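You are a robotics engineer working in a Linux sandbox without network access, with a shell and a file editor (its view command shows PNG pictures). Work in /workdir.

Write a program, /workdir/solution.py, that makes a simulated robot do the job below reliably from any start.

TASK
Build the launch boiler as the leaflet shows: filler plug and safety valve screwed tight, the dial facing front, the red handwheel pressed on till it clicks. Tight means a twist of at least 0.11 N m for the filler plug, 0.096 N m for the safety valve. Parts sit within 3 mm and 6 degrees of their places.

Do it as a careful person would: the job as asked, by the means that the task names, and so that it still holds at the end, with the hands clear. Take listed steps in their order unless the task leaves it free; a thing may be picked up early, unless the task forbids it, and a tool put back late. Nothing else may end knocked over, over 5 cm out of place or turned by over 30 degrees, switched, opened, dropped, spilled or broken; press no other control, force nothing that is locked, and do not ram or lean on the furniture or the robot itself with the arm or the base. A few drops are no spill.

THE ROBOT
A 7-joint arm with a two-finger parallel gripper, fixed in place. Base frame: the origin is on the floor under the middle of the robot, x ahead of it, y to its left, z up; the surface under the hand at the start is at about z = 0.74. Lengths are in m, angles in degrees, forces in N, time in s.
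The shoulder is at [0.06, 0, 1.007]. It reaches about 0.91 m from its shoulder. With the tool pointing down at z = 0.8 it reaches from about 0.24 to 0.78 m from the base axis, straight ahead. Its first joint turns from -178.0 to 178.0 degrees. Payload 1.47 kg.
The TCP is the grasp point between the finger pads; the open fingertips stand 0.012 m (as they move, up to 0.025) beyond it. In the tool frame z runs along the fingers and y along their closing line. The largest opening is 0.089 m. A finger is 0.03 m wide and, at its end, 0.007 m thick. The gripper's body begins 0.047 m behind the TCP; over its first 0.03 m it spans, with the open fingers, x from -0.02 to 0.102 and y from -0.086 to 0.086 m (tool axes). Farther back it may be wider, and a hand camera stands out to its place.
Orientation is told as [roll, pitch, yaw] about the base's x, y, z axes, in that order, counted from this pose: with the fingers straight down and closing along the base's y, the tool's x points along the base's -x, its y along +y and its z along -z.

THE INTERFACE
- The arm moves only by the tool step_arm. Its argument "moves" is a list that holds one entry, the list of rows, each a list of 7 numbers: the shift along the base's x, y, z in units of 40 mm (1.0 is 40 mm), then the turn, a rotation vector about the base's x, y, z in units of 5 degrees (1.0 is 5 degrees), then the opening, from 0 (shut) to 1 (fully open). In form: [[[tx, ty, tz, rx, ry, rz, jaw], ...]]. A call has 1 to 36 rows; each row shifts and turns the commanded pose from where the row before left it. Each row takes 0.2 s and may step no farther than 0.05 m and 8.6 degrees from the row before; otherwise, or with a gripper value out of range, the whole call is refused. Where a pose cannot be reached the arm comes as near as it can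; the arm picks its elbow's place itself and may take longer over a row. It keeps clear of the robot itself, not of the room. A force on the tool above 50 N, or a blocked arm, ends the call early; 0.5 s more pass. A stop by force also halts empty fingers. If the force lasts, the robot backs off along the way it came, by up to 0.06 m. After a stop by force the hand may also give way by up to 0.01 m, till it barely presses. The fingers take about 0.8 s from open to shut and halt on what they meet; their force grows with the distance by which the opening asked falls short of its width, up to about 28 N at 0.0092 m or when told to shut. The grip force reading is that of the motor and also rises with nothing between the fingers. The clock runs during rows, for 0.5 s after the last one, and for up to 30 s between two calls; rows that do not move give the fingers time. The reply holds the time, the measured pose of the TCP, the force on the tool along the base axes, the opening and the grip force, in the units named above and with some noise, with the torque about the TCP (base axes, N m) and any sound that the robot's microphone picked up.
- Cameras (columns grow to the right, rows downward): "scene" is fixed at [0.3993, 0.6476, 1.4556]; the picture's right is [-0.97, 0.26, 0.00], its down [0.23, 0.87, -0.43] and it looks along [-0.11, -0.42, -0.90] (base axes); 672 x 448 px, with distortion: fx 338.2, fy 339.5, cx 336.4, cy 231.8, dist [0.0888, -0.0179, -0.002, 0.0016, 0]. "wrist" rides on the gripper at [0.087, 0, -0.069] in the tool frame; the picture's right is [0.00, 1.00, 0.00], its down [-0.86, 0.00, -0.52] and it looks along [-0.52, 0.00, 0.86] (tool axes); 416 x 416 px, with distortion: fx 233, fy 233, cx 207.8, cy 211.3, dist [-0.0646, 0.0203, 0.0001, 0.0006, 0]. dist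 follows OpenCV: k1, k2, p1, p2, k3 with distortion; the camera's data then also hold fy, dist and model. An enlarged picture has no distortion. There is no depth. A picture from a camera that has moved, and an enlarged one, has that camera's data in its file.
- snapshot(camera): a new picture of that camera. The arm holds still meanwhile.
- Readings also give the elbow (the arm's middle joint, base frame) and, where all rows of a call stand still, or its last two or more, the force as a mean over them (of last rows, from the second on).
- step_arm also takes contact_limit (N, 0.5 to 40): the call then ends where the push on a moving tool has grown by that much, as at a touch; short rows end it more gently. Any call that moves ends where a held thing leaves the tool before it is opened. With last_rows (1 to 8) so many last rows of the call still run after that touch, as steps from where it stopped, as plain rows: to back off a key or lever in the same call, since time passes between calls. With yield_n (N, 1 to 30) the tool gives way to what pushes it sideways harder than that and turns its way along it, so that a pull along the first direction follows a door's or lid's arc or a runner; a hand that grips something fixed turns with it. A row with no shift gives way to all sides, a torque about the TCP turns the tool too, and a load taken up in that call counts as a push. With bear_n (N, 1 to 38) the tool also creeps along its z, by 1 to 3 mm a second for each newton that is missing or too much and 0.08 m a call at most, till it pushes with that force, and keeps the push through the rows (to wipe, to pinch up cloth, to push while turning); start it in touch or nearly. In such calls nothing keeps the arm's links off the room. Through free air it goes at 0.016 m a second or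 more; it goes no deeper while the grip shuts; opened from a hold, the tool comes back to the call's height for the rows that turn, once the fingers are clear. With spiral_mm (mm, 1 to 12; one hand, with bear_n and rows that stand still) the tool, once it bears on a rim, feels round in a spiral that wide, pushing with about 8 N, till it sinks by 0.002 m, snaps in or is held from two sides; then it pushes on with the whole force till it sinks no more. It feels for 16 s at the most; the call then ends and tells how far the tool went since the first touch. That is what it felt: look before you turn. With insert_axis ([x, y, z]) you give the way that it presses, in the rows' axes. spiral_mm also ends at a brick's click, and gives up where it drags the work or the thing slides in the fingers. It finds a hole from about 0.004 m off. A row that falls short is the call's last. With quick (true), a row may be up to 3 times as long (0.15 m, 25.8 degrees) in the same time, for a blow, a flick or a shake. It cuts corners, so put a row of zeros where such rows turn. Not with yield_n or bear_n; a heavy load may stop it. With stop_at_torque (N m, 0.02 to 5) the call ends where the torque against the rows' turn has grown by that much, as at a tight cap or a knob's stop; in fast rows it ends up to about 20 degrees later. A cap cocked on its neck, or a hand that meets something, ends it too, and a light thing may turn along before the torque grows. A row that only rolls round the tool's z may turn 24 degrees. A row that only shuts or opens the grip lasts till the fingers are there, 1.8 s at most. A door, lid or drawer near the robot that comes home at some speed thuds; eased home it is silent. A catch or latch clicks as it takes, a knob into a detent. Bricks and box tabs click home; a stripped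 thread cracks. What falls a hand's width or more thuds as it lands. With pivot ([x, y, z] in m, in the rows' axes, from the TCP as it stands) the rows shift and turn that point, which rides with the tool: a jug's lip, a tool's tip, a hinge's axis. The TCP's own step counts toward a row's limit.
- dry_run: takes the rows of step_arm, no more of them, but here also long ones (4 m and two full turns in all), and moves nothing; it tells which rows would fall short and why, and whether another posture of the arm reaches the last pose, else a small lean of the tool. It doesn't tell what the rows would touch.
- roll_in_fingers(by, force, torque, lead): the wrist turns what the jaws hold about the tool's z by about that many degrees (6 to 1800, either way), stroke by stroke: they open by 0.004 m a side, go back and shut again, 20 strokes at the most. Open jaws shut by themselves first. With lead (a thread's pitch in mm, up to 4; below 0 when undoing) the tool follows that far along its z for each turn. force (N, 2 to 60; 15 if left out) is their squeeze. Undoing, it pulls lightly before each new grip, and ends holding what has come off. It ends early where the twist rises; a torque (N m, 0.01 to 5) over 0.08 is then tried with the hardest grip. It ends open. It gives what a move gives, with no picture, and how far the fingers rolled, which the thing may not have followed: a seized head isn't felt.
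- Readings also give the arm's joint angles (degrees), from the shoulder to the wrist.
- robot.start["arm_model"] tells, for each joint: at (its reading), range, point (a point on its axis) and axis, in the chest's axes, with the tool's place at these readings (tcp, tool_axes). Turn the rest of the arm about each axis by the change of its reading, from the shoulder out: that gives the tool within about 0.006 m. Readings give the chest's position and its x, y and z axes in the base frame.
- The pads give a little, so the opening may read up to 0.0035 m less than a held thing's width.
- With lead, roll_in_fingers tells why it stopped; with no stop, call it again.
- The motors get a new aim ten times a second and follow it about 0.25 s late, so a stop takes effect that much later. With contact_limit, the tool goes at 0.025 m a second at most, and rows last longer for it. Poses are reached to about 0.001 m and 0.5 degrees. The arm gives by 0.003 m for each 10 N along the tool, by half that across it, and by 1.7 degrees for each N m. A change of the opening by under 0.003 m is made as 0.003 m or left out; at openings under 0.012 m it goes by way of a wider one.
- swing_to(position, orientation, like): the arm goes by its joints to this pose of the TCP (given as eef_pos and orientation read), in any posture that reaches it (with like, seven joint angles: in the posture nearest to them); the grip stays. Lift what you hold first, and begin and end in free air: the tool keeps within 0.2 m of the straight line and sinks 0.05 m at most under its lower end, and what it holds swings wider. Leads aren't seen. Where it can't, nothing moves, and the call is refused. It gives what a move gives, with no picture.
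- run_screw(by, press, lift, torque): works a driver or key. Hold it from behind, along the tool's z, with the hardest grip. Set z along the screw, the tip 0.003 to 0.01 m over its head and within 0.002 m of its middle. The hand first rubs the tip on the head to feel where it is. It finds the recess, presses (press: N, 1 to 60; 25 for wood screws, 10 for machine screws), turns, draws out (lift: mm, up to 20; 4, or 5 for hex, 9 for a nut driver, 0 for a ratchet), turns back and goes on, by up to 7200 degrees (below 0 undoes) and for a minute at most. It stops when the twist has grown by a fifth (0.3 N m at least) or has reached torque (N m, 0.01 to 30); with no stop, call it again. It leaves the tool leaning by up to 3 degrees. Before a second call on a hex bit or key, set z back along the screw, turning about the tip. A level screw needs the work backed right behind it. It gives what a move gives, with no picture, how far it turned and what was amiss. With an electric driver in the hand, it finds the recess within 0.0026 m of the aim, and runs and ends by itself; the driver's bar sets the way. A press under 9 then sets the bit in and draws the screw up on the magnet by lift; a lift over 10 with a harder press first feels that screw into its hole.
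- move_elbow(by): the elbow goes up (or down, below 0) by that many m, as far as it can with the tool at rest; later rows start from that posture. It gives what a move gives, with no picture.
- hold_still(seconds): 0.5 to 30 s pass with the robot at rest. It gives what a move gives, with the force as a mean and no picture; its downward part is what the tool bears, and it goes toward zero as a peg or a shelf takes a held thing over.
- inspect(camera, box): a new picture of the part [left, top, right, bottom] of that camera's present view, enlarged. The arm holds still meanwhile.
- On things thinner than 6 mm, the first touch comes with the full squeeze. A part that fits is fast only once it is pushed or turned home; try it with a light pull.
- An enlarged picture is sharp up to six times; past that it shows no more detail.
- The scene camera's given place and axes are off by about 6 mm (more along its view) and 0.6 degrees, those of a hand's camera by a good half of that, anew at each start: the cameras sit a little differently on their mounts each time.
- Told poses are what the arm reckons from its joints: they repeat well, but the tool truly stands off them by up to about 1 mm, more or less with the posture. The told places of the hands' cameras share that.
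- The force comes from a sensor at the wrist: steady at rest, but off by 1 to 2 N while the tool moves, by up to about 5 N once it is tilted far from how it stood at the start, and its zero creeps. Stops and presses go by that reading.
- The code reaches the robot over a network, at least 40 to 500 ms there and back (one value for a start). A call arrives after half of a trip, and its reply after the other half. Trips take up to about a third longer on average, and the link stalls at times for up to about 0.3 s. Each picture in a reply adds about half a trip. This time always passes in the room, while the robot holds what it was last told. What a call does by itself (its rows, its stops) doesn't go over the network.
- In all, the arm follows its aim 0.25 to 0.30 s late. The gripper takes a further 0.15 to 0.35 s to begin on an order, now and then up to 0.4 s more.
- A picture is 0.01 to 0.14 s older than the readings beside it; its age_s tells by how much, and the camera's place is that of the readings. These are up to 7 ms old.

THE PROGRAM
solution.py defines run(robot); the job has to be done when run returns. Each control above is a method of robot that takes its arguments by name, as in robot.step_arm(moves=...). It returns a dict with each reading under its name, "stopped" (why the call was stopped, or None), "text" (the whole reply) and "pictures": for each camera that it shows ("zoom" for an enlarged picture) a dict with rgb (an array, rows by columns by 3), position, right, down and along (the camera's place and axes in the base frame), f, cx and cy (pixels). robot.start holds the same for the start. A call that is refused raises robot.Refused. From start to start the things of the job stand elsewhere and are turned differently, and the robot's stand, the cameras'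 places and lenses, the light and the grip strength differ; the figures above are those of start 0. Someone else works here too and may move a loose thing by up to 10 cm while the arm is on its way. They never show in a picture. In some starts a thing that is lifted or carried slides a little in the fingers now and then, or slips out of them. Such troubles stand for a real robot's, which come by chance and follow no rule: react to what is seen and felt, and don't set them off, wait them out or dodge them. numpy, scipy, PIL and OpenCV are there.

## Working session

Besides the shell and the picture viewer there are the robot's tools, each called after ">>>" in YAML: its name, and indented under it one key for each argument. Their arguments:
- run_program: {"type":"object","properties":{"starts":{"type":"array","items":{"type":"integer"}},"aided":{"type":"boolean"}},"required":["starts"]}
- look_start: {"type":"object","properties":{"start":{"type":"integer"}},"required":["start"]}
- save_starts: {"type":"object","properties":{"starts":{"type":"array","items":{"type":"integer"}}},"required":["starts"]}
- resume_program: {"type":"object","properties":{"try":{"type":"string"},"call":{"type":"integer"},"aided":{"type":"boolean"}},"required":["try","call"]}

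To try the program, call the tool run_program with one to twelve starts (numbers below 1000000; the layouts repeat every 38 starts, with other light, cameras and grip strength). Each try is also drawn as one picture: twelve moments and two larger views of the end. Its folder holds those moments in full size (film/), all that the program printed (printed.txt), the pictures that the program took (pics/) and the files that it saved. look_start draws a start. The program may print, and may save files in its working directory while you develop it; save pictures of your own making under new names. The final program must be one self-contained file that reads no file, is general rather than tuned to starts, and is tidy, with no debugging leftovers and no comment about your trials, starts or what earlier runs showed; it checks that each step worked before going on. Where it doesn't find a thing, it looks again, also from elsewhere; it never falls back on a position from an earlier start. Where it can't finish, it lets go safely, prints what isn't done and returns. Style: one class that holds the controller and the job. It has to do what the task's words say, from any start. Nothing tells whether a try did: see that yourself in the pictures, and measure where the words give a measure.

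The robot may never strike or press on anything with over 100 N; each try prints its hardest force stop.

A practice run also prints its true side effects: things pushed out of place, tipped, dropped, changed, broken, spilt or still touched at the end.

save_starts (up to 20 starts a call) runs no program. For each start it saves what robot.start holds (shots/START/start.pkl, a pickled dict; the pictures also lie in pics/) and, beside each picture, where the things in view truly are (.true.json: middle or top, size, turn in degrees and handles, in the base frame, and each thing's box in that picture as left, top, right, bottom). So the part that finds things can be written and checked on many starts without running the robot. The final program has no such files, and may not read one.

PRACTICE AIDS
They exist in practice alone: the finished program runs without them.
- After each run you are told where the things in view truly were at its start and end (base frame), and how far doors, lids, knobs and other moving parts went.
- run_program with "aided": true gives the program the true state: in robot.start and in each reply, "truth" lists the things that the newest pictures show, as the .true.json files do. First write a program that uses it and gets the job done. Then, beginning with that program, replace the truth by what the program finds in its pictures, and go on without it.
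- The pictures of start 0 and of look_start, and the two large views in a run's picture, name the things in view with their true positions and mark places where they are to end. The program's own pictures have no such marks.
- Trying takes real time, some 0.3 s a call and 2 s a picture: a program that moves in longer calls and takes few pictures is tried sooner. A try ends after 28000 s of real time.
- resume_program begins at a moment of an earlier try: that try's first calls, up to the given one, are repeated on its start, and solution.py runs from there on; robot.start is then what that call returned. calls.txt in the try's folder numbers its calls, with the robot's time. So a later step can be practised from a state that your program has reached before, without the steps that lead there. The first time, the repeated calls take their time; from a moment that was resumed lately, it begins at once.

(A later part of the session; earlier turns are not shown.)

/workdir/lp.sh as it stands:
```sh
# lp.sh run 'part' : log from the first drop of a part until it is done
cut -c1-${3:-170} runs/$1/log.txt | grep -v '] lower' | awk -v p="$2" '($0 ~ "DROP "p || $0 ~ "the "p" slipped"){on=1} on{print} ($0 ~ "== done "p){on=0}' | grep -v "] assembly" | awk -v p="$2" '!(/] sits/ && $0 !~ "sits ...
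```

```bash
cd /workdir && grep -v '] lower' runs/024_start158/log.txt | awk '/== done separator top/{on=1} on{print} /== done bend/{on=0}' | grep -v '] assembly' | awk '!(/] sits/ && $0 !~ "sits bend")' | cut -c1-165; sh lp.sh 024_start163 dial | cut -c1-165;  sh lp.sh 024_start165 dial | cut -c1-165
```

```text
[1568 2700s p354] == done separator top cpu 268 rss 327
[1576 2717s p357] located bend (293.6 -166.0 -3.4 | 13.7 1.6 179.3) s0.75 i0.73 o0.04 moved 6.6
[1576 2717s p357] plan bend final cost 1.1 pitch 8 w6 open 19/19 tip [-0.2  0.  23.2] lean 6 8
[1581 2730s p358] hover (293.7 -166.0 -3.2 | 13.5 0.6 179.2) s0.69 last 0.62
[1589 2742s p358] grip w5.6 of 6.0 26.0 [-0.5  0.3 -0.3] [0.1 0.8]
[1596 2757s p359] pitch? s0.81 vs 0.52 (0.1 -0.0 0.6 | -0.1 -17.7 0.0)
[1596 2757s p359] in hand s0.81 (0.1 -0.0 0.6 | -0.1 -17.7 0.0)
[1600 2760s p361] in hand s0.83 (0.0 -0.4 0.0 | -0.1 -0.0 0.2)
[1618 2783s p362] seated (2.6 -0.1 1.7 | 0.4 0.2 0.9) [-0.3 -0.7  2.8]
[1627 2796s p364] sits bend s0.38 n189 best 0.42 (-2.1 0.0 2.5 | -0.2 7.9 -0.5)
[1634 2812s p366] sits bend s0.43 n180 best 0.46 (-2.4 -0.2 2.3 | 1.6 6.3 0.5)
[1640 2827s p368] sits bend s0.38 n189 best 0.38 (0.2 0.1 0.0 | -1.3 1.6 0.3)
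the bend does not sit in its place
[1648 2845s p371] located bend (131.2 0.9 79.0 | 7.5 -16.2 1.2) s0.55 i0.68 o0.14 moved 5.5
[1648 2845s p371] plan bend final cost 1.0 pitch -8 w6 open 19/19 tip [ 3.2  0.  23.6] lean 2 8
[1652 2850s p372] hover (131.0 0.4 78.2 | 7.7 -6.3 2.3) s0.58 last 0.65
[1660 2862s p372] grip w6.0 of 6.0 26.2 [-0.9  0.7  0. ] [-0.5  0.2]
[1665 2866s p373] pitch? s0.53 vs 0.49 (0.0 0.2 5.2 | -0.5 5.9 0.0)
[1665 2866s p373] in hand s0.49 (0.0 0.3 3.0 | -0.1 0.0 -0.1)
[1679 2885s p374] seated (0.1 0.9 1.4 | 0.2 -0.0 -0.1) [-0.5  0.3  3.4]
[1689 2904s p376] sits bend s0.41 n189 best 0.46 (0.3 -2.5 1.1 | -5.3 1.5 0.1)
[1696 2920s p378] sits bend s0.39 n179 best 0.46 (-0.2 2.6 2.2 | 4.7 -0.9 0.7)
[1701 2922s p380] sits bend s0.37 n179 best 0.51 (-0.2 2.6 2.2 | 4.1 -1.2 0.0)
the bend does not sit in its place
[1710 2951s p383] located bend (137.0 -1.5 91.4 | 4.9 4.5 -0.6) s0.71 i0.72 o0.04 moved 8.2
[1710 2951s p383] plan bend final cost 0.9 pitch 0 w6 open 19/19 tip [ 0.  0. 19.] lean 5 0
[1714 2956s p384] hover (136.8 -1.3 92.0 | 5.0 -4.2 -1.0) s0.65 last 0.67
[1720 2966s p384] grip w10.4 of 6.0 26.7 [-0.5  0.4 -0.5] [ 0.2 -0.1]
[1723 2970s p384] heard  thud
the fingers missed the bend
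[1726 2978s p385] gone bend s0.27 i0.11 o0.00
[1735 3006s p386] off by [-1.34  0.3   0.76 -0.    0.    0.  ]
[1746 3010s p388] found bend (132.1 -100.2 0.7 | 68.8 90.9 -179.9) s0.61 i0.58 o0.01
[1754 3033s p391] located bend (132.1 -101.6 3.1 | 78.6 88.9 179.2) s0.67 i0.73 o0.00 moved 2.0
[1754 3033s p391] plan bend via cost 5.7 pitch -90 w52 open 65/65 tip [ 0. -4. 25.] lean 11 0
[1758 3049s p392] hover (131.9 -101.5 3.5 | 79.2 89.6 179.7) s0.61 last 0.56
[1766 3060s p392] grip w51.6 of 51.5 27.0 [-0.8  0.2  0.9] [-0.1 -0.5]
[1771 3070s p393] pitch? s0.71 vs 0.58 (-1.2 0.3 2.3 | 0.0 6.4 -0.1)
[1771 3070s p393] in hand s0.71 (-1.2 0.3 2.3 | 0.0 6.4 -0.1)
[1797 3110s p396] located bend (-263.9 -149.1 6.9 | 96.8 -0.8 89.3) s0.69 i0.83 o0.00 moved 2.3
[1797 3110s p396] plan bend via cost 11.0 pitch -38 w46 open 59/59 tip [-0.   7.4 14.9] lean 59 37
[1801 3120s p397] hover (-263.7 -149.7 6.7 | 97.3 -0.9 89.1) s0.69 last 0.75
[1807 3130s p397] grip w44.0 of 46.0 22.9 [ 0.5  0.7 -1.3] [-0.   0.2]
[1809 3132s p397] stopped: stopped in row 3: the held thing left the tool; the commanded pose is now the measured one [ 0.6  1.1 -1.7]
the bend slipped out of the fingers
[1861 3177s p426] found bend (-264.8 -150.4 7.8 | 98.8 -0.7 89.6) s0.58 i0.62 o0.00
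[1868 3193s p429] located bend (-264.0 -150.7 7.1 | 96.9 -1.4 88.7) s0.70 i0.82 o0.00 moved 1.1
[1868 3193s p429] plan bend via cost 11.4 pitch -38 w46 open 59/59 tip [-0.   7.4 14.9] lean 59 37
[1872 3206s p430] hover (-263.8 -151.2 6.5 | 97.0 -1.5 88.6) s0.72 last 0.78
[1880 3218s p430] grip w44.0 of 46.0 22.7 [ 0.6  0.6 -0.9] [ 0.4 -0.6]
[1882 3220s p430] travel: no clear way 526.9 [-30.  75.  68. 150. -45.  14. -62.] 0
[1886 3226s p430] travel: no clear way 555.8 [-45.  77. 114. 145. -25.  44. -46.] 0
[1890 3230s p430] travel: no clear way 540.8 [-47.  79. 116. 143. -23.  49. -46.] 0
the arm did not get there: no clear way
[1893 3243s p430] off by [ 1.44 -0.69 -0.16  0.   -0.   -0.  ]
[1896 3245s p431] pitch? s0.77 vs 0.45 (3.1 -0.1 6.0 | -0.0 5.9 0.5)
[1896 3245s p431] in hand s0.77 (3.1 -0.1 6.0 | -0.0 5.9 0.5)
[1917 3273s p431] travel: no clear way 171.2 [-34.  71.  70. 150. -42.  20. -65.] 0
[1929 3300s p434] located bend (-263.7 -151.8 6.1 | 96.9 -1.7 87.9) s0.69 i0.78 o0.01 moved 3.2
[1929 3300s p434] plan bend via cost 4.6 pitch -98 w52 open 65/65 tip [-0.  -2.3 22.3] lean 3 8
[1933 3313s p435] hover (-263.7 -152.2 6.8 | 97.1 -1.7 87.9) s0.65 last 0.63
[1941 3325s p435] grip w49.6 of 51.5 22.9 [-1.2  0.1  3.7] [0.5 0.5]
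[1942 3326s p435] stopped: stopped in row 4: the held thing left the tool; the commanded pose is now the measured one [-0.8  0.5  0.4]
the bend slipped out of the fingers
[1997 3382s p465] found bend (-262.9 -144.8 7.7 | 98.3 -1.4 88.9) s0.60 i0.63 o0.00
[2005 3404s p468] located bend (-262.3 -144.7 6.9 | 96.7 -2.0 88.2) s0.69 i0.82 o0.00 moved 0.7
[2005 3404s p468] plan bend via cost 13.3 pitch -38 w46 open 59/59 tip [-0.   7.4 14.9] lean 59 37
[2009 3413s p469] hover (-262.1 -145.3 6.6 | 96.4 -1.7 88.5) s0.65 last 0.66
[2017 3425s p469] grip w44.0 of 46.0 22.5 [ 0.   0.2 -1.1] [-0.2 -0.5]
[2022 3442s p469] off by [ 1.52  0.96  0.18  0.01 -0.   -0.  ]
[2025 3444s p470] pitch? s0.64 vs 0.56 (-0.1 0.1 0.9 | -0.3 -8.9 0.0)
[2025 3444s p470] in hand s0.56 (0.0 0.8 0.5 | -0.0 0.0 0.0)
[2051 3481s p473] located bend (298.1 -166.0 -0.0 | 0.5 43.5 -179.8) s0.80 i0.75 o0.04 moved 2.6
[2051 3481s p473] plan bend final cost 1.2 pitch 15 w6 open 19/19 tip [-6.   0.  25.6] lean 15 15
[2055 3491s p474] hover (298.2 -165.7 -0.2 | 0.5 14.6 -179.3) s0.79 last 0.80
[2062 3502s p474] grip w6.0 of 6.0 26.5 [-0.8  0.8  0.8] [-0.1 -0.1]
[2067 3509s p475] pitch? s0.83 vs 0.61 (0.0 0.4 0.6 | 0.1 -3.7 0.2)
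[2067 3509s p475] in hand s0.83 (0.0 0.4 0.6 | 0.1 -3.7 0.2)
[2071 3512s p477] pitch? s0.87 vs 0.81 (0.0 0.1 6.0 | 0.2 -4.4 -0.0)
[2071 3512s p477] in hand s0.81 (-0.0 -0.8 -0.0 | -0.1 -0.0 0.1)
[2097 3544s p478] STUCK (-2.1 -0.6 7.7 | -0.2 0.5 0.1) [0.4 0.6 3.6]
[2102 3548s p479] pitch? s0.85 vs 0.76 (0.1 -0.1 6.2 | 0.2 -4.5 -0.1)
[2102 3548s p479] in hand s0.76 (0.1 -0.1 0.1 | -0.1 0.0 0.0)
[2125 3576s p480] STUCK (-1.4 -0.6 7.2 | -0.2 0.6 0.0) [0.5 0.4 4.9]
[2130 3581s p481] pitch? s0.82 vs 0.74 (0.6 0.1 6.6 | -0.1 -6.9 0.0)
[2130 3581s p481] in hand s0.74 (0.0 -0.1 0.0 | -0.1 0.0 -0.0)
[2165 3639s p482] seated (-2.3 0.6 5.6 | -0.3 0.2 0.3) [0.6 0.6 3.7]
[2175 3650s p484] sits bend s0.71 n187 best 0.71 (-0.0 0.0 -0.0 | -0.0 0.0 -0.0)
[2175 3650s p484] == done bend cpu 348 rss 327
[980 1739s p194] DROP dial (-37.2 -3.8 137.0 | 0.9 40.3 0.1)
the dial slipped out of the fingers
[1000 1769s p206] off by [-0.43 -1.5  -0.42  0.   -0.    0.  ]
[1088 1846s p231] found dial (-369.7 27.6 -15.3 | 47.8 89.2 86.7) s0.42 i0.82 o0.64
[1094 1877s p233] off by [-0.72 -1.38  0.75 -0.    0.    0.  ]
[1097 1879s p234] located dial (-367.9 26.9 -13.6 | 47.3 89.6 88.2) s0.51 i0.75 o0.43 moved 2.7
[1097 1879s p234] plan dial final cost 2.4 pitch -52 w12 open 25/25 tip [ 8.9  0.  30.5] lean 5 53
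[1102 1892s p235] hover (-368.1 26.8 -13.5 | 47.4 89.5 88.7) s0.48 last 0.37
[1106 1899s p235] grip w0.0 of 12.2 22.5 [-0.7  0.3  0.3] [-0.1  0.1]
the fingers missed the dial
[1116 1912s p238] located dial (-366.0 27.1 -13.8 | 49.6 92.0 91.5) s0.48 i0.78 o0.45 moved 3.5
[1116 1912s p238] plan dial final cost 3.1 pitch -22 w30 open 43/43 tip [ 4.   2.4 33. ] lean 23 49
[1121 1929s p239] hover (-366.1 26.9 -13.7 | 49.2 91.8 91.5) s0.46 last 0.42
[1126 1938s p239] grip w18.0 of 30.0 0.1 [-0.5  0.2  0.2] [-0.2 -0. ]
the fingers missed the dial
[1136 1952s p242] located dial (-380.1 44.1 34.9 | 163.4 -0.3 93.7) s0.46 i0.94 o0.58 moved 7.9
[1136 1952s p242] plan dial via cost 6.8 pitch -105 w30 open 43/43 tip [ 0.  -3.3 33.1] lean 58 15
[1139 1964s p242] stopped: stopped in row 19: the arm was blocked (forearm on something outside); the commanded pose is now the measured one [-0.2  0.2  0.1]
[1139 1964s p242] travel: stopped in row 19: the arm was blocked (forearm on something outside); the commanded pose is now the measured one 29.1 [ 32.  73.  56.  78.
[1146 1974s p243] hover (-380.2 44.0 34.7 | 163.0 -0.7 93.3) s0.44 last 0.43
[1154 1985s p243] grip w18.0 of 30.0 0.0 [-0.3  0.2  0.3] [ 0.  -0.7]
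the fingers missed the dial
[1160 1996s p244] gone dial s0.24 i0.70 o0.59
[1234 2076s p259] found dial (79.7 204.1 31.9 | 141.5 -88.5 11.1) s0.72 i0.86 o0.00
[1237 2101s p259] off by [ 0.42 -0.06 -1.55 -0.   -0.   -0.  ]
[1245 2114s p262] located dial (79.2 203.9 31.3 | 141.2 -88.0 11.4) s0.88 i0.90 o0.02 moved 0.6
[1245 2114s p262] plan dial via cost 5.4 pitch -105 w30 open 43/43 tip [ 4.6  5.5 48.2] lean 17 38
[1249 2130s p263] hover (79.4 203.8 31.4 | 141.3 -87.9 11.6) s0.89 last 0.92
[1255 2139s p263] grip w29.9 of 30.0 28.2 [0.1 0.8 0.3] [-0.1 -0.3]
[1260 2149s p264] pitch? s0.78 vs 0.58 (-0.1 0.0 -0.0 | 0.0 -2.3 0.0)
[1260 2149s p264] in hand s0.78 (-0.1 0.0 -0.0 | 0.0 -2.3 0.0)
[1285 2189s p267] located dial (367.3 -107.7 5.4 | 89.9 134.2 -135.8) s0.87 i0.96 o0.05 moved 1.6
[1285 2189s p267] plan dial final cost 5.3 pitch -60 w30 open 43/43 tip [-0.   4.  24.8] lean 30 60
[1289 2204s p268] hover (366.8 -107.7 5.9 | 89.7 134.1 -135.9) s0.87 last 0.88
[1294 2212s p268] grip w29.9 of 30.0 27.7 [-0.5  0.7  0.5] [0.1 0.2]
[1300 2227s p269] in hand s0.75 (-0.0 -0.3 0.4 | -0.0 -0.0 0.0)
[1329 2263s p270] seated (0.3 1.3 -0.1 | 0.0 0.4 -0.2) [-1.2  0.4  3.8]
[1336 2280s p270] off by [ 1.43 -0.43 -1.13  0.    0.01 -0.  ]
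[1344 2295s p273] located dial (-82.2 0.3 103.6 | 0.5 -143.4 89.7) s0.89 i0.91 o0.26 moved 1.3
[1344 2295s p273] plan dial final cost 0.9 pitch 8 w12 open 25/25 tip [-3.4 -0.  23.4] lean 7 7
[1348 2307s p274] hover (-81.9 0.2 103.2 | 0.3 161.3 89.7) s0.88 last 0.86
[1352 2314s p274] grip w11.9 of 12.2 28.2 [-0.9  0.3  0.9] [-0.1 -0.2]
[1357 2321s p275] pitch? s0.77 vs 0.65 (-0.0 0.0 -0.3 | 0.2 -1.3 -0.0)
[1357 2321s p275] in hand s0.77 (-0.0 0.0 -0.3 | 0.2 -1.3 -0.0)
[1375 2344s p276] seated (1.3 -0.4 1.0 | -0.3 0.1 0.3) [-0.4 -1.6  4.2]
[1384 2352s p278] sits dial s0.89 n229 best 0.89 (0.0 0.0 0.1 | -0.1 0.0 0.0)
[1384 2352s p278] == done dial cpu 265 rss 306
[838 1749s p148] DROP dial (147.8 -14.6 97.9 | 1.1 15.5 0.3)
the dial slipped out of the fingers
[842 1763s p148] off by [ 0.07 -0.56  1.69 -0.   -0.   -0.  ]
[895 1842s p173] found dial (176.6 -2.3 30.8 | 103.2 -122.3 -30.1) s0.54 i0.75 o0.15
[903 1870s p176] located dial (171.0 -0.4 31.5 | 104.2 -113.6 -21.7) s0.80 i0.91 o0.09 moved 2.2
[903 1870s p176] plan dial final cost 8.0 pitch -60 w30 open 43/43 tip [-1.6 -1.5 33. ] lean 24 83
[908 1892s p177] hover (170.9 -0.6 32.0 | 104.9 -113.6 -21.5) s0.83 last 0.90
[911 1897s p177] stopped: stopped in row 4: the force on the tool changed by as much as was asked; the commanded pose now lies on the row's line, as far along as the
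[912 1899s p177] stopped: stopped in row 3: the force on the tool changed by as much as was asked; the commanded pose now lies on the row's line, as far along as the
the fingers met something on the way to the dial
[921 1921s p180] located dial (170.9 -0.5 32.1 | 104.3 -113.6 -21.6) s0.81 i0.91 o0.09 moved 0.4
[921 1921s p180] plan dial final cost 8.4 pitch -60 w30 open 43/43 tip [-1.6 -1.5 33. ] lean 24 83
[925 1932s p181] hover (171.4 -0.5 32.0 | 104.3 -113.6 -21.6) s0.83 last 0.90
[933 1946s p181] grip w30.0 of 30.0 27.8 [-0.8  0.4 -0.1] [ 0.2 -0.3]
[939 1959s p182] in hand s0.88 (-0.1 0.0 -0.3 | -0.1 0.0 0.0)
[959 1989s p183] seated (-0.3 1.9 -1.0 | -0.4 -0.2 0.8) [-0.1  0.1  3.8]
[972 2024s p186] located dial (-80.7 -0.1 103.8 | 0.2 155.1 90.0) s0.93 i0.92 o0.33 moved 1.1
[972 2024s p186] plan dial final cost 0.9 pitch -8 w12 open 25/25 tip [ 3.4  0.  23.4] lean 7 8
[976 2036s p187] hover (-80.3 -0.1 103.6 | 0.3 108.5 90.1) s0.94 last 0.95
[982 2048s p187] grip w12.0 of 12.2 27.5 [-1.1  1.  -0.2] [-0.2  0.3]
[987 2055s p188] in hand s0.81 (-0.1 0.2 -0.3 | 0.1 -0.0 0.0)
[1001 2077s p189] seated (-0.5 0.1 0.3 | 0.0 -0.2 0.0) [-1.4  0.7  4.8]
[1010 2087s p191] sits dial s0.95 n228 best 0.95 (0.2 0.0 0.7 | 0.5 0.8 -0.0)
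[1010 2087s p191] == done dial cpu 163 rss 317
```

```bash
cd /workdir && ls && wc -l src/*.py dev/*.py && cat mk.sh && cat src/10_geometry.py src/20_kit.py
```

```text
col.pkl
d0.pkl
det_0.pkl
det_10.pkl
det_17.pkl
det_2.pkl
det_20.pkl
det_27.pkl
det_3.pkl
det_32.pkl
det_35.pkl
det_4.pkl
det_5.pkl
det_7.pkl
dev
dv.py
e_now.py
ed.py
fails1.pkl
hole.py
lab.pkl
lens007.pkl
lens009.pkl
lg.sh
lp.sh
m1.py
m10.py
m11.py
m12.py
m13.py
m2.py
m3.py
m4.py
m5.py
m6.py
m7.py
m8.py
m9.py
mk.sh
mont.py
o1.txt
o2.txt
obs.pkl
off.py
p1.py
p2.py
pics
runs
shots
slips.py
solution.py
src
src_018
src_019
src_020
src_022
src_024
st.py
start0
t1.py
t10.py
t11.py
t12.py
t13.py
t14.py
t15.py
t16.py
t17.py
t18.py
t19.py
t2.py
t20.py
t21.py
t22.py
t23.py
t24.py
t25.py
t26.py
t27.py
t28.py
t29.py
t3.py
t30.py
t31.py
t32.py
t33.py
t34.py
t35.py
t36.py
t37.py
t38.py
t4.py
t40.py
t41.py
t42.py
t43.py
t44.py
t45.py
t46.py
t47.py
t48.py
t49.py
t5.py
t6.py
t7.py
t8.py
t9.py
tab.py
tab2.py
v
   218 src/10_geometry.py
   199 src/20_kit.py
   172 src/25_robot.py
   191 src/30_vision.py
    76 src/35_finding.py
   328 src/37_search.py
  1085 src/50_control.py
    93 dev/base.py
    21 dev/e1.py
    41 dev/e2.py
    29 dev/e3.py
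    26 dev/e4.py
    58 dev/keep.py
    24 dev/resume.py
     4 dev/run_all.py
    17 dev/run_close.py
    34 dev/run_drop.py
     9 dev/run_survey.py
    35 dev/x1.py
    14 dev/x2.py
    22 dev/x3.py
  2696 total
cat src/*.py dev/keep.py ${1:-dev/run_all.py} > solution.py; python -m pyflakes solution.py 2>/dev/null | head; python -c "import ast;ast.parse(open('solution.py').read())"
"""Builds the launch boiler of the leaflet.

Every part has a small solid model. Poses are found by fitting the models' edges to pictures
of the hand camera, grips are chosen by testing the hand against the models, and each part is
looked at before it is taken, while it is held and after it is set in.
Lengths are in mm and angles in degrees; poses are 4 x 4 matrices.
"""
from collections import Counter
from functools import lru_cache
from itertools import islice
from types import SimpleNamespace

import cv2
import numpy as np
from scipy.spatial import cKDTree
from scipy.spatial.transform import Rotation
from scipy.special import expit

X, Y, Z = np.eye(3)
CORNERS = np.array(list(np.ndindex(2, 2, 2)), bool)


# ------------------------------------------------------------------ poses

def unit(v):
    v = np.asarray(v, float)
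    return v / np.maximum(np.linalg.norm(v, axis=-1, keepdims=True), 1e-12)


def pose(position=(0, 0, 0), rotation=None):
    T = np.eye(4)
    T[:3, 3] = position
    if rotation is not None:
        T[:3, :3] = rotation
    return T


def shift(x=0.0, y=0.0, z=0.0):
    return pose((x, y, z))


def turn(axis, degrees):
    return pose(rotation=cv2.Rodrigues(unit(axis) * np.radians(degrees))[0])


def inverse(T):
    return pose(-T[:3, :3].T @ T[:3, 3], T[:3, :3].T)


def moved(T, points):
    return np.asarray(points) @ T[:3, :3].T + T[:3, 3]


def rotation_vector(R):
    return Rotation.from_matrix(R[:3, :3]).as_rotvec(degrees=True)


def angle_between(a, b):
    return float(np.degrees(np.arccos(np.clip(unit(a) @ unit(b), -1, 1))))


def heading(v):
    return float(np.degrees(np.arctan2(v[1], v[0])))


def swing(a, b):
    """The shortest turn that takes direction a to direction b."""
    axis = np.cross(a, b)
    if np.linalg.norm(axis) < 1e-9:
        axis = np.cross(a, X if abs(unit(a)[0]) < 0.9 else Y)
    return turn(axis, angle_between(a, b))


def nudged(T, step):
    """T after a small shift (mm) and turn (radians) along its own axes."""
    return T @ pose(step[:3], cv2.Rodrigues(np.array(step[3:6], float))[0])


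def departure(start, T):
    """The step that nudges the start to T."""
    away = inverse(start) @ T
    return np.r_[away[:3, 3], np.radians(rotation_vector(away))]


def apart(a, b):
    """How far two poses are apart, in mm or degrees, whichever is more."""
    step = departure(a, b)
    return max(np.linalg.norm(step[:3]), np.degrees(np.linalg.norm(step[3:])))


def about(point, T):
    """The turn T, made about a point."""
    return pose(point) @ T @ pose(-np.asarray(point))


# ------------------------------------------------------------------ solids

def lathe(profile, paint, frame=np.eye(4), smooth=()):
    """A solid of revolution; the profile's (radius, height) points run from the bottom outward and up."""
    profile = np.array(profile, float)
    around = np.linspace(0, 2 * np.pi, 17)
    rings = np.stack([np.outer(profile[:, 0], np.cos(around)), np.outer(profile[:, 0], np.sin(around)),
                      np.outer(profile[:, 1], np.ones(17))], -1)
    faces = np.stack([rings[:-1, :-1], rings[:-1, 1:], rings[1:, 1:], rings[1:, :-1]], 2).reshape(-1, 4, 3)
    points, tangents = [np.zeros((0, 3))], [np.zeros((0, 3))]
    for index, (radius, height) in enumerate(profile):
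        if radius > 0 and index not in smooth:
            a = np.linspace(0, 2 * np.pi, max(12, int(radius * 3.5)), endpoint=False)
            points.append(np.c_[radius * np.cos(a), radius * np.sin(a), 0 * a + height])
            tangents.append(np.c_[-np.sin(a), np.cos(a), 0 * a])
    flanks = [np.zeros((0, 4))]
    for a, b in zip(profile[:-1], profile[1:]):
        if b[1] > a[1]:
            count = max(1, round(np.linalg.norm(b - a) / 1.8))
            share = (np.arange(count)[:, None] + 0.5) / count
            flanks.append(np.c_[a + share * (b - a), np.tile(unit(b - a), (count, 1))])
    return SimpleNamespace(faces=moved(frame, faces), points=moved(frame, np.vstack(points)), paint=paint,
                           tangents=np.vstack(tangents) @ frame[:3, :3].T, flanks=np.vstack(flanks), frame=frame)


def prism(outline, low, high, paint, frame=np.eye(4), smooth=(), fan=None, spacing=1.8):
    """An anticlockwise outline drawn out along z; all of the outline is in sight of the point `fan`."""
    outline = np.array(outline, float)
    fan = outline.mean(0) if fan is None else fan
    faces, lines = [], []
    for index, (a, b) in enumerate(zip(outline, np.roll(outline, -1, 0))):
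        a0, b0, a1, b1 = [*a, low], [*b, low], [*a, high], [*b, high]
        faces.append([a0, b0, b1, a1])
        lines += [(a0, b0), (a1, b1)] + ([] if index in smooth else [(a0, a1)])
        if len(outline) > 4:
            faces += [[a1, b1, [*fan, high], [*fan, high]], [b0, a0, [*fan, low], [*fan, low]]]
    if len(outline) == 4:
        faces += [[[*p, high] for p in outline], [[*p, low] for p in outline[::-1]]]
    points, tangents = [], []
    for a, b in np.array(lines, float):
        count = max(1, round(np.linalg.norm(b - a) / spacing))
        points.append(a + (np.arange(count)[:, None] + 0.5) / count * (b - a))
        tangents.append(np.tile(unit(b - a), (count, 1)))
    return SimpleNamespace(faces=moved(frame, np.array(faces, float)), points=moved(frame, np.vstack(points)),
                           tangents=np.vstack(tangents) @ frame[:3, :3].T, flanks=(), paint=paint)


def block(xs, ys, zs, paint, spacing=1.8):
    (x0, x1), (y0, y1), (z0, z1) = sorted(xs), sorted(ys), sorted(zs)
    return prism([(x0, y0), (x1, y0), (x1, y1), (x0, y1)], z0, z1, paint, spacing=spacing)


def rod(a, b, radius, paint):
    a, b = np.array(a, float), np.array(b, float)
    length = np.linalg.norm(b - a)
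    return lathe([(radius, 0), (radius, length)], paint, pose(a) @ swing(Z, b - a), smooth=(0, 1))


def hexagon(flats, low, high, paint, frame=np.eye(4)):
    a = np.radians(np.arange(0, 360, 60))
    return prism(np.c_[np.cos(a), np.sin(a)] * flats / 3 ** 0.5, low, high, paint, frame)


def model(*solids, grain=2.5):
    """Solids joined to a thing: faces, sharp edges, round flanks and points spread over its skin."""
    faces = np.vstack([s.faces for s in solids])
    normals = unit(np.cross(faces[:, 2] - faces[:, 0], faces[:, 3] - faces[:, 1]))
    paints = np.concatenate([[s.paint] * len(s.faces) for s in solids])
    skin, owner = [], []
    for index, (a, b, c, d) in enumerate(faces):
        spans = np.linalg.norm([b - a + c - d, d - a + c - b], axis=1) / 2
        u, v = (((np.arange(n) + 0.5) / n) for n in np.maximum(1, np.round(spans / grain)).astype(int))
        u, v = u[:, None, None], v[None, :, None]
        skin.append(((a + u * (b - a)) * (1 - v) + (d + u * (c - d)) * v).reshape(-1, 3))
        owner += [index] * len(skin[-1])
    skin, points = np.vstack(skin), np.vstack([s.points for s in solids])
    low, high = faces.reshape(-1, 3).min(0), faces.reshape(-1, 3).max(0)
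    return SimpleNamespace(faces=faces, normals=normals, paints=paints, points=points, rounds=[s for s in solids if len(s.flanks)],
                           tangents=np.vstack([s.tangents for s in solids]), skin=skin, skin_normals=normals[owner],
                           skin_paints=paints[owner], cloud=np.vstack([skin, points]), low=low, high=high,
                           middle=(low + high) / 2, reach=float(np.linalg.norm(faces - (low + high) / 2, axis=2).max()))


def beyond(shape, points):
    """How far points in the shape's frame, of two or three coordinates, lie outside its bounds."""
    count = np.shape(points)[-1]
    return np.maximum(shape.low[:count] - points, points - shape.high[:count]).max(-1)


def hidden(shape, eye, points, slack=0.8):
    """Which of the points the shape hides from the eye; both are in the shape's frame."""
    depth = np.einsum('ij,ij->i', shape.normals, shape.faces[:, 0] - eye)
    front = depth < 0
    corners = shape.faces[front] - eye
    walls = np.cross(np.roll(corners, -1, 1), corners).astype(np.float32)
    length = np.linalg.norm(points - eye, axis=1)
    rays = ((points - eye) / length[:, None]).astype(np.float32).T
    hit = (shape.normals[front] / depth[front, None]).astype(np.float32) @ rays > 1 / (length - slack).astype(np.float32)
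    for k in range(4):
        hit &= walls[:, k] @ rays >= 0
    return hit.any(0)


def visible_edges(shape, eye, most=600):
    """Points and tangents of the shape's edges and outlines that are in sight of the eye."""
    points, tangents = [shape.points], [shape.tangents]
    for solid in shape.rounds:
        e = moved(inverse(solid.frame), eye)
        r, z, dr, dz = solid.flanks.T
        cosine = (r - dr / dz * (z - e[2])) / max(np.hypot(e[0], e[1]), 1e-6)
        seen = abs(cosine) < 1
        for side in (1, -1):
            a = np.arctan2(e[1], e[0]) + side * np.arccos(cosine[seen])
            points.append(moved(solid.frame, np.c_[r[seen] * np.cos(a), r[seen] * np.sin(a), z[seen]]))
            tangents.append(np.c_[dr[seen] * np.cos(a), dr[seen] * np.sin(a), dz[seen]] @ solid.frame[:3, :3].T)
    points, tangents = np.vstack(points), np.vstack(tangents)
    if len(points) > 2 * most:
        some = np.linspace(0, len(points) - 1, 2 * most).astype(int)
        points, tangents = points[some], tangents[some]
    seen = ~hidden(shape, eye, points)
    return points[seen], tangents[seen]


# ------------------------------------------------------------------ the kit

def wall(a, b, side, height):
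    """A socket's wall from a to b, 3 mm thick to the given side, with a lead-in on its inner face."""
    a, b = (np.array([*p, 0.0]) for p in ((a, b) if side > 0 else (b, a)))
    along = unit(b - a)
    return prism([(0, 0), (3, 0), (3, height), (1.3, height), (0, height - 1.8)], 0, np.linalg.norm(b - a), 'brass',
                 pose(a, np.c_[np.cross(Z, along), Z, along]), spacing=2.5)


def bedplate_model():
    solids = [SLAB, lathe([(21.9, 0), (21.9, 6.6), (19.7, 6.6), (18.4, 4.6), (18.4, 0)], 'brass', shift(156.6))]
    for s in (1, -1):
        solids.append(wall((s * 42.6, -18.5), (s * 42.6, 18.5), -s, 6))
        for u in (1, -1):
            solids += [wall((s * 62.3 + u * 6.4, -39.5), (s * 62.3 + u * 6.4, 39.5), -u, 10),
                       wall((s * 62.3 - 6.4, u * 36.5), (s * 62.3 + 6.4, u * 36.5), u, 10),
                       wall((s * 32.5, u * 15.5), (s * 42.6, u * 15.5), u * s, 6)]
            solids += [wall((s * 34.6, u * 31.2 + w * 2.3), (s * 50.7, u * 31.2 + w * 2.3), w * s, 8.8) for w in (1, -1)]
    return model(*solids, grain=4)


def barrel_model():
    lengthwise = turn(Y, 90)
    solids = [lathe([(0, -96), (23, -95), (27, -92), (27, 73)], 'copper', lengthwise, smooth=(1, 3)),
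              lathe([(27, 73), (27, 106), (22.5, 109.4), (0, 109.4)], 'black', lengthwise, smooth=(0,)),
              block((-89.8, -75.2), (-7.3, 7.3), (22, 36.1), 'brass'),
              lathe([(10, 24), (10, 36), (6, 36), (6, 27)], 'brass', shift(-42.7), smooth=(0,)),
              lathe([(8.4, 24), (8.4, 36), (4.4, 36), (4.4, 27)], 'brass', shift(3.5), smooth=(0,)),
              lathe([(16, 20), (16, 30), (9, 30), (9, 40.6), (7.5, 42.3), (0, 42.3)], 'brass', shift(46.5), smooth=(0,)),
              lathe([(15, 20), (15, 30), (0, 30)], 'black', shift(89.6), smooth=(0,)),
              lathe([(9, 30), (9, 42.7), (7.5, 44.4), (0, 44.4)], 'steel', shift(89.6)),
              lathe([(0, 0.3), (6.8, 0.3), (6.8, 17.3), (4.7, 17.3), (3.5, 15.8), (3.5, 9)], 'brass', shift(116.7))]
    for s in (1, -1):
        solids.append(lathe([(27, -2.5), (29.5, -1.4), (29.5, 1.4), (27, 2.5)], 'brass', shift(s * 72.6) @ lengthwise))
        solids += [block((s * 56, s * 68), (u * 25, u * 35), (-5.4, -0.6), 'brass') for u in (1, -1)]
    return model(*solids, grain=4)


def burner_model():
    collars = [lathe([(8, 16.5), (8, 24), (7.3, 24), (6.3, 23), (6.3, 17.5), (0, 17.5)], 'brass', shift(x)) for x in (-24, 24)]
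    return model(block((-42, 42), (-15, 15), (0, 16.5), 'brass'), *collars, lathe([(4.7, 16.5), (4.7, 20.5), (0, 20.5)], 'brass'))


def saddle_model():
    hollow = [(27 * np.sin(a), 63.2 - 27 * np.cos(a)) for a in np.linspace(1, -1, 9) * np.arccos(5.2 / 27)]
    return model(prism([(-36, 0), (36, 0), (36, 58), *hollow, (-36, 58)], -6, 6, 'black', turn(Z, 90) @ turn(X, 90),
                       smooth=range(4, 11), fan=(0, 2)))


def shield_model():
    holes = [lathe([(3.75, 2), (3.75, -2)], 'steel', pose(centre) @ turn(X, 90)) for centre in HOLES]
    return model(block((-50, 50), (-2, 2), (0, 50), 'steel'), *holes)


def dial_model():
    case = shift(z=37) @ turn(X, 90)
    return model(lathe([(0, -6.1), (14.1, -6.1), (15, -5.2), (15, 5.2), (14.1, 6.1), (13.1, 6.1)], 'brass', case),
                 lathe([(13.1, 6.1), (0, 6.1)], 'white', case, smooth=(0,)),
                 lathe([(3, 13.5), (3, 23)], 'brass', smooth=(1,)), hexagon(11.6, 9.6, 13.5, 'brass'),
                 block((-4, 4), (-4, 4), (0, 9.6), 'brass'))


def bend_model():
    solids = []
    for s in (1, -1):
        corner = [(s * (10 + 10 * np.cos(a)), 0, 37 + 10 * np.sin(a)) for a in np.radians([0, 30, 60, 90])]
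        path = [(s * 20, 0, 18), *corner, (0, 0, 47)]
        solids += [rod(a, b, 3, 'copper') for a, b in zip(path, path[1:])]
        solids += [hexagon(10, 9, 18, 'brass', shift(s * 20)), lathe([(0, 0), (3, 0), (3, 9)], 'copper', shift(s * 20))]
    return model(*solids)


def rack_model():
    """The holders on the board, in the board's frame: on its top, under the middle of the bedplate's sockets."""
    solids = [lathe([(outer, 0), (outer, 9), (inner, 9), (inner, 2), (0, 2)], 'brown', shift(x, y))
              for x, y, outer, inner in ((236.9, -23.2, 12, 6), (236.9, -91.3, 11, 4.5),
                                         (277.3, -167, 10, 3.5), (317.3, -167, 10, 3.5))]
    for s in (1, -1):
        solids += [block((300.2 + s * 4.3, 300.2 + s * 12.3), (-35.6, -11), (0, 9), 'brown'),
                   block((296, 304.4), (-23.3 + s * 4.3, -23.3 + s * 12.3), (0, 9), 'brown')]
        solids += [block((x + s * 6.4, x + s * 11), (20, 60), (0, 8), 'brown') for x in (-158, -216.5)]
        solids += [block((-243.2 + s * 50.5, -243.2 + s * 55), (y - 10, y + 10), (0, 9), 'brown') for y in (-51.5, -103)]
        for u in (1, -1):
            solids += [block((-243.2 + s * 35, -243.2 + s * 55), (y + u * 2.3, y + u * 6.5), (0, 9), 'brown') for y in (-51.5, -103)]
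            solids += [block((31 + s * 56, 31 + s * 68), (-146 + u * 28, -146 + u * 36), (0, 28), 'brown'),
                       block((31 + s * 28, 31 + s * 44), (-146 + u * 27.5, -146 + u * 38), (0, 20), 'brown')]
    return model(*solids)


BOARD_THICKNESS = 12
HOLES = np.array([(x, 0, 31 if x % 18 else 17) for x in range(-36, 37, 9)], float)
SLAB = block((-102.3, 186.6), (-55, 55), (-12, 0), 'grey', spacing=4)
# Until the table has been looked over, the arm stays clear of this cover over the parts and the leaflet.
UNSEEN = np.array([(x, y, max(95, 1.75 * (y - 110))) for x in range(-420, 480, 15) for y in range(-250, 270, 8)], float)
# The middle and the half sizes of the room that the boiler takes up, in the board's frame.
BOILER = (40, 0, 80), (150, 55, 70)
SHAPES = {
    'board': model(block((-328.2, 412.5), (-202.8, 107.4), (-BOARD_THICKNESS, 0), 'wood', spacing=4), grain=1000),
    'leaflet': model(block((-210, 210), (0, 2), (0, 297), 'white', spacing=6), grain=8),
    'racks': rack_model(),
    'bedplate': bedplate_model(),
    'barrel': barrel_model(),
    'burner': burner_model(),
    'saddle': saddle_model(),
    'dial': dial_model(),
    'bend': bend_model(),
    'shield': shield_model(),
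    'wick': model(lathe([(0, 0), (5, 0), (6, 1), (6, 15), (5, 16), (0, 16)], 'white'), grain=2),
    'plug': model(lathe([(0, 0), (5.5, 0), (5.5, 7), (9, 7), (9, 10), (11, 10), (11, 22), (0, 22)], 'brass')),
    'valve': model(lathe([(0, 0), (4, 0), (4, 7.4)], 'brass'), hexagon(15.2, 7.4, 19.1, 'brass'),
                   lathe([(5.9, 19.1), (5.9, 31.7), (3.7, 33.7), (1.4, 33.7)], 'brass'),
                   lathe([(1.4, 33.7), (1.4, 38.5), (2.5, 38.5), (2.5, 41), (0, 41)], 'steel'), grain=2),
    'dome': model(lathe([(0, 14), (9.3, 14), (9.3, 1.4), (10.5, 0), (15, 0), (15, 19), (14.1, 24), (12.1, 27.8),
                         (9.3, 30.3), (6, 31.5), (6, 33), (3, 33)], 'brass', smooth=(5, 6, 7, 8)),
                  lathe([(3, 33), (3, 41.1), (2.2, 42), (0, 42)], 'steel')),
    'wheel': model(lathe([(12.5, 0), (14.5, 0), (16, 1.5), (16, 7.3), (14.5, 8.8), (12.5, 8.8), (11.5, 7.8), (11.5, 1), (12.5, 0)],
                         'red', smooth=(8,)),
                   lathe([(3.1, 0), (6.6, 0), (6.6, 8.8), (3.1, 8.8), (3.1, 0)], 'red', smooth=(4,))),
    'separator': model(lathe([(0, 0), (16.9, 0), (18, 1.1), (18, 62), (17, 62), (16, 60.9), (16, 3), (0, 3)], 'brass')),
    'separator top': model(lathe([(0, 0), (14.4, 0), (15.6, 1.2), (15.6, 7), (19, 7), (19, 11.9), (18, 13), (8, 13)], 'black'),
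                           lathe([(8, 13), (8, 25.3), (7.4, 26), (4.8, 26), (3.5, 24.5), (3.5, 17), (0, 17)], 'brass', smooth=(0,))),
    'funnel': model(lathe([(9.2, 1.3), (10.5, 0), (14.8, 0), (14.8, 3.3), (11.2, 3.3), (11.2, 80), (10.4, 80), (9.2, 78.7),
                           (9.2, 1.3)], 'black', smooth=(8,))),
    'funnel top': model(lathe([(7.2, 0), (8.2, 0), (8.9, 0.7), (8.9, 7.3), (11.6, 7.3), (11.6, 9.6), (15, 13), (15, 21),
                               (12.9, 21), (7.2, 12), (7.2, 0)], 'copper', smooth=(10,))),
}


def across(axis, width, height=0.0):
    """Two places on a part that the fingers can close on: along the axis, about a point at this height on the part's z."""
    return SimpleNamespace(axis=axis, width=width, level=height * axis[2] + width / 2)


def endwise(length):
    return across(Z, length, length / 2)


def traits(paint, rivals, lands, entry, turns=24, ends=1):
    """What the job needs to know of a kind of part.

    rivals: how many patches of its paint are tried as its place; lands: where it can be held; entry: how deep it goes
    into its place; turns, ends: in how many turns about z, and with how many ends up, it fits."""
    flips = (np.eye(4), turn(X, 180))[:ends]
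    return SimpleNamespace(paint=paint, rivals=rivals, lands=lands, entry=entry, round=turns > 2,
                           turns=[turn(Z, 360 * k / turns) for k in range(turns)], flips=flips)


KINDS = {
    'burner': traits('brass', 6, [across(Y, 30), across(X, 84)], 6, turns=2),
    'wick': traits('white', 8, [across(Y, 12), endwise(16)], 6, ends=2),
    'saddle': traits('black', 5, [across(X, 12), across(Y, 72), endwise(58)], 10, turns=2),
    'shield': traits('steel', 0, [across(Y, 4), endwise(50)], 8.4, turns=2),
    'barrel': traits('copper', 3, [across(turn(X, roll)[:3, 1], 54) for roll in np.arange(-67.5, 91, 22.5)], 22, turns=1),
    'plug': traits('brass', 16, [across(Y, 22), endwise(22)], 3.8),
    'valve': traits('brass', 18, [across(Y, 15.2), across(X, 17.55), across(Y, 11.8), across(X, 11.8)], 3.8, turns=6),
    'dome': traits('brass', 12, [across(Y, 30)], 12.3),
    'dial': traits('brass', 14, [across(Y, 12.2), endwise(52)]
                   + [across(turn(Y, a)[:3, 0], 30, 37) for a in (0, 22.5, -22.5, 45, -45)], 9, turns=1),
    'wheel': traits('red', 2, [across(Y, 32), endwise(8.8)], 5.5, ends=2),
    'separator': traits('brass', 7, [across(Y, 36), endwise(62)], 6.6),
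    'separator top': traits('black', 6, [across(Y, 16), across(Y, 38), endwise(26)], 7),
    'bend': traits('copper', 6, [across(Y, 6), across(X, 46), across(X, 51.55)], 9, turns=2),
    'funnel': traits('black', 6, [across(Y, 22.4)], 14.4),
    'funnel top': traits('copper', 5, [across(Y, 30), endwise(21)], 7.3),
}
# The leaflet's steps in their order: each part, what it sits on, and where.
STEPS = [
    ('burner', 'bedplate', shift(0, 0, 0.2)),
    ('wick 1', 'burner', shift(-24, 0, 18.2)),
    ('wick 2', 'burner', shift(24, 0, 18.2)),
    ('saddle 1', 'bedplate', shift(62.2, 0, 0.3)),
    ('saddle 2', 'bedplate', shift(-62.2, 0, 0.3)),
    ('shield 1', 'bedplate', shift(0, 31.1, 0.3)),
    ('shield 2', 'bedplate', shift(0, -31.1, 0.3)),
    ('barrel', 'bedplate', shift(0, 0, 63.7)),
    ('plug', 'barrel', shift(-42.7, 0, 29.4)),
    ('valve', 'barrel', shift(3.5, 0, 29.3)),
    ('dome', 'barrel', shift(46.5, 0, 30.2)),
    ('dial', 'barrel', shift(-82.5, 0, 27.7)),
    ('wheel', 'dome', shift(0, 0, 34.4)),
    ('separator', 'bedplate', shift(156.6, 0, 0.4)),
    ('separator top', 'separator', shift(0, 0, 55.2)),
    ('bend', 'barrel', shift(136.65, 0, 8.3)),
    ('funnel', 'barrel', shift(89.6, 0, 30.6)),
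    ('funnel top', 'funnel', shift(0, 0, 72)),
]
HOSTS = {name: host for name, host, _ in STEPS}
SEATS = {name: seat for name, _, seat in STEPS}
# How far (mm along x, y, z; degrees about them) a built part may be from where it is thought to be.
PLAY = {'bedplate': (1e-3,) * 6, 'barrel': (1.5, 0.2, 0.1, 0.1, 0.02, 0.1), 'burner': (0.5, 0.5, 0.02, 0.02, 0.02, 0.5)}
SNUG = (0.2, 0.2, 0.02, 0.1, 0.1, 0.1)
# How far a part stands over its place until it is screwed or pressed home, and the twists (N m) that count as tight.
PROUD = {'plug': 2.9, 'valve': 3.2, 'wheel': 2.0}
TWISTS = {'plug': 0.11, 'valve': 0.096}
# The parts that start in holders of their own, and where those are on the board.
RACKED = {'saddle 1': shift(-158, 40), 'saddle 2': shift(-216.5, 40), 'shield 1': shift(-243.2, -51.5),
          'shield 2': shift(-243.2, -103), 'barrel': shift(31, -146, 33.2), 'bend': shift(297.3, -167, 2)}
LOOSE = [name.rstrip(' 12') for name, _, _ in STEPS if name not in RACKED]
```

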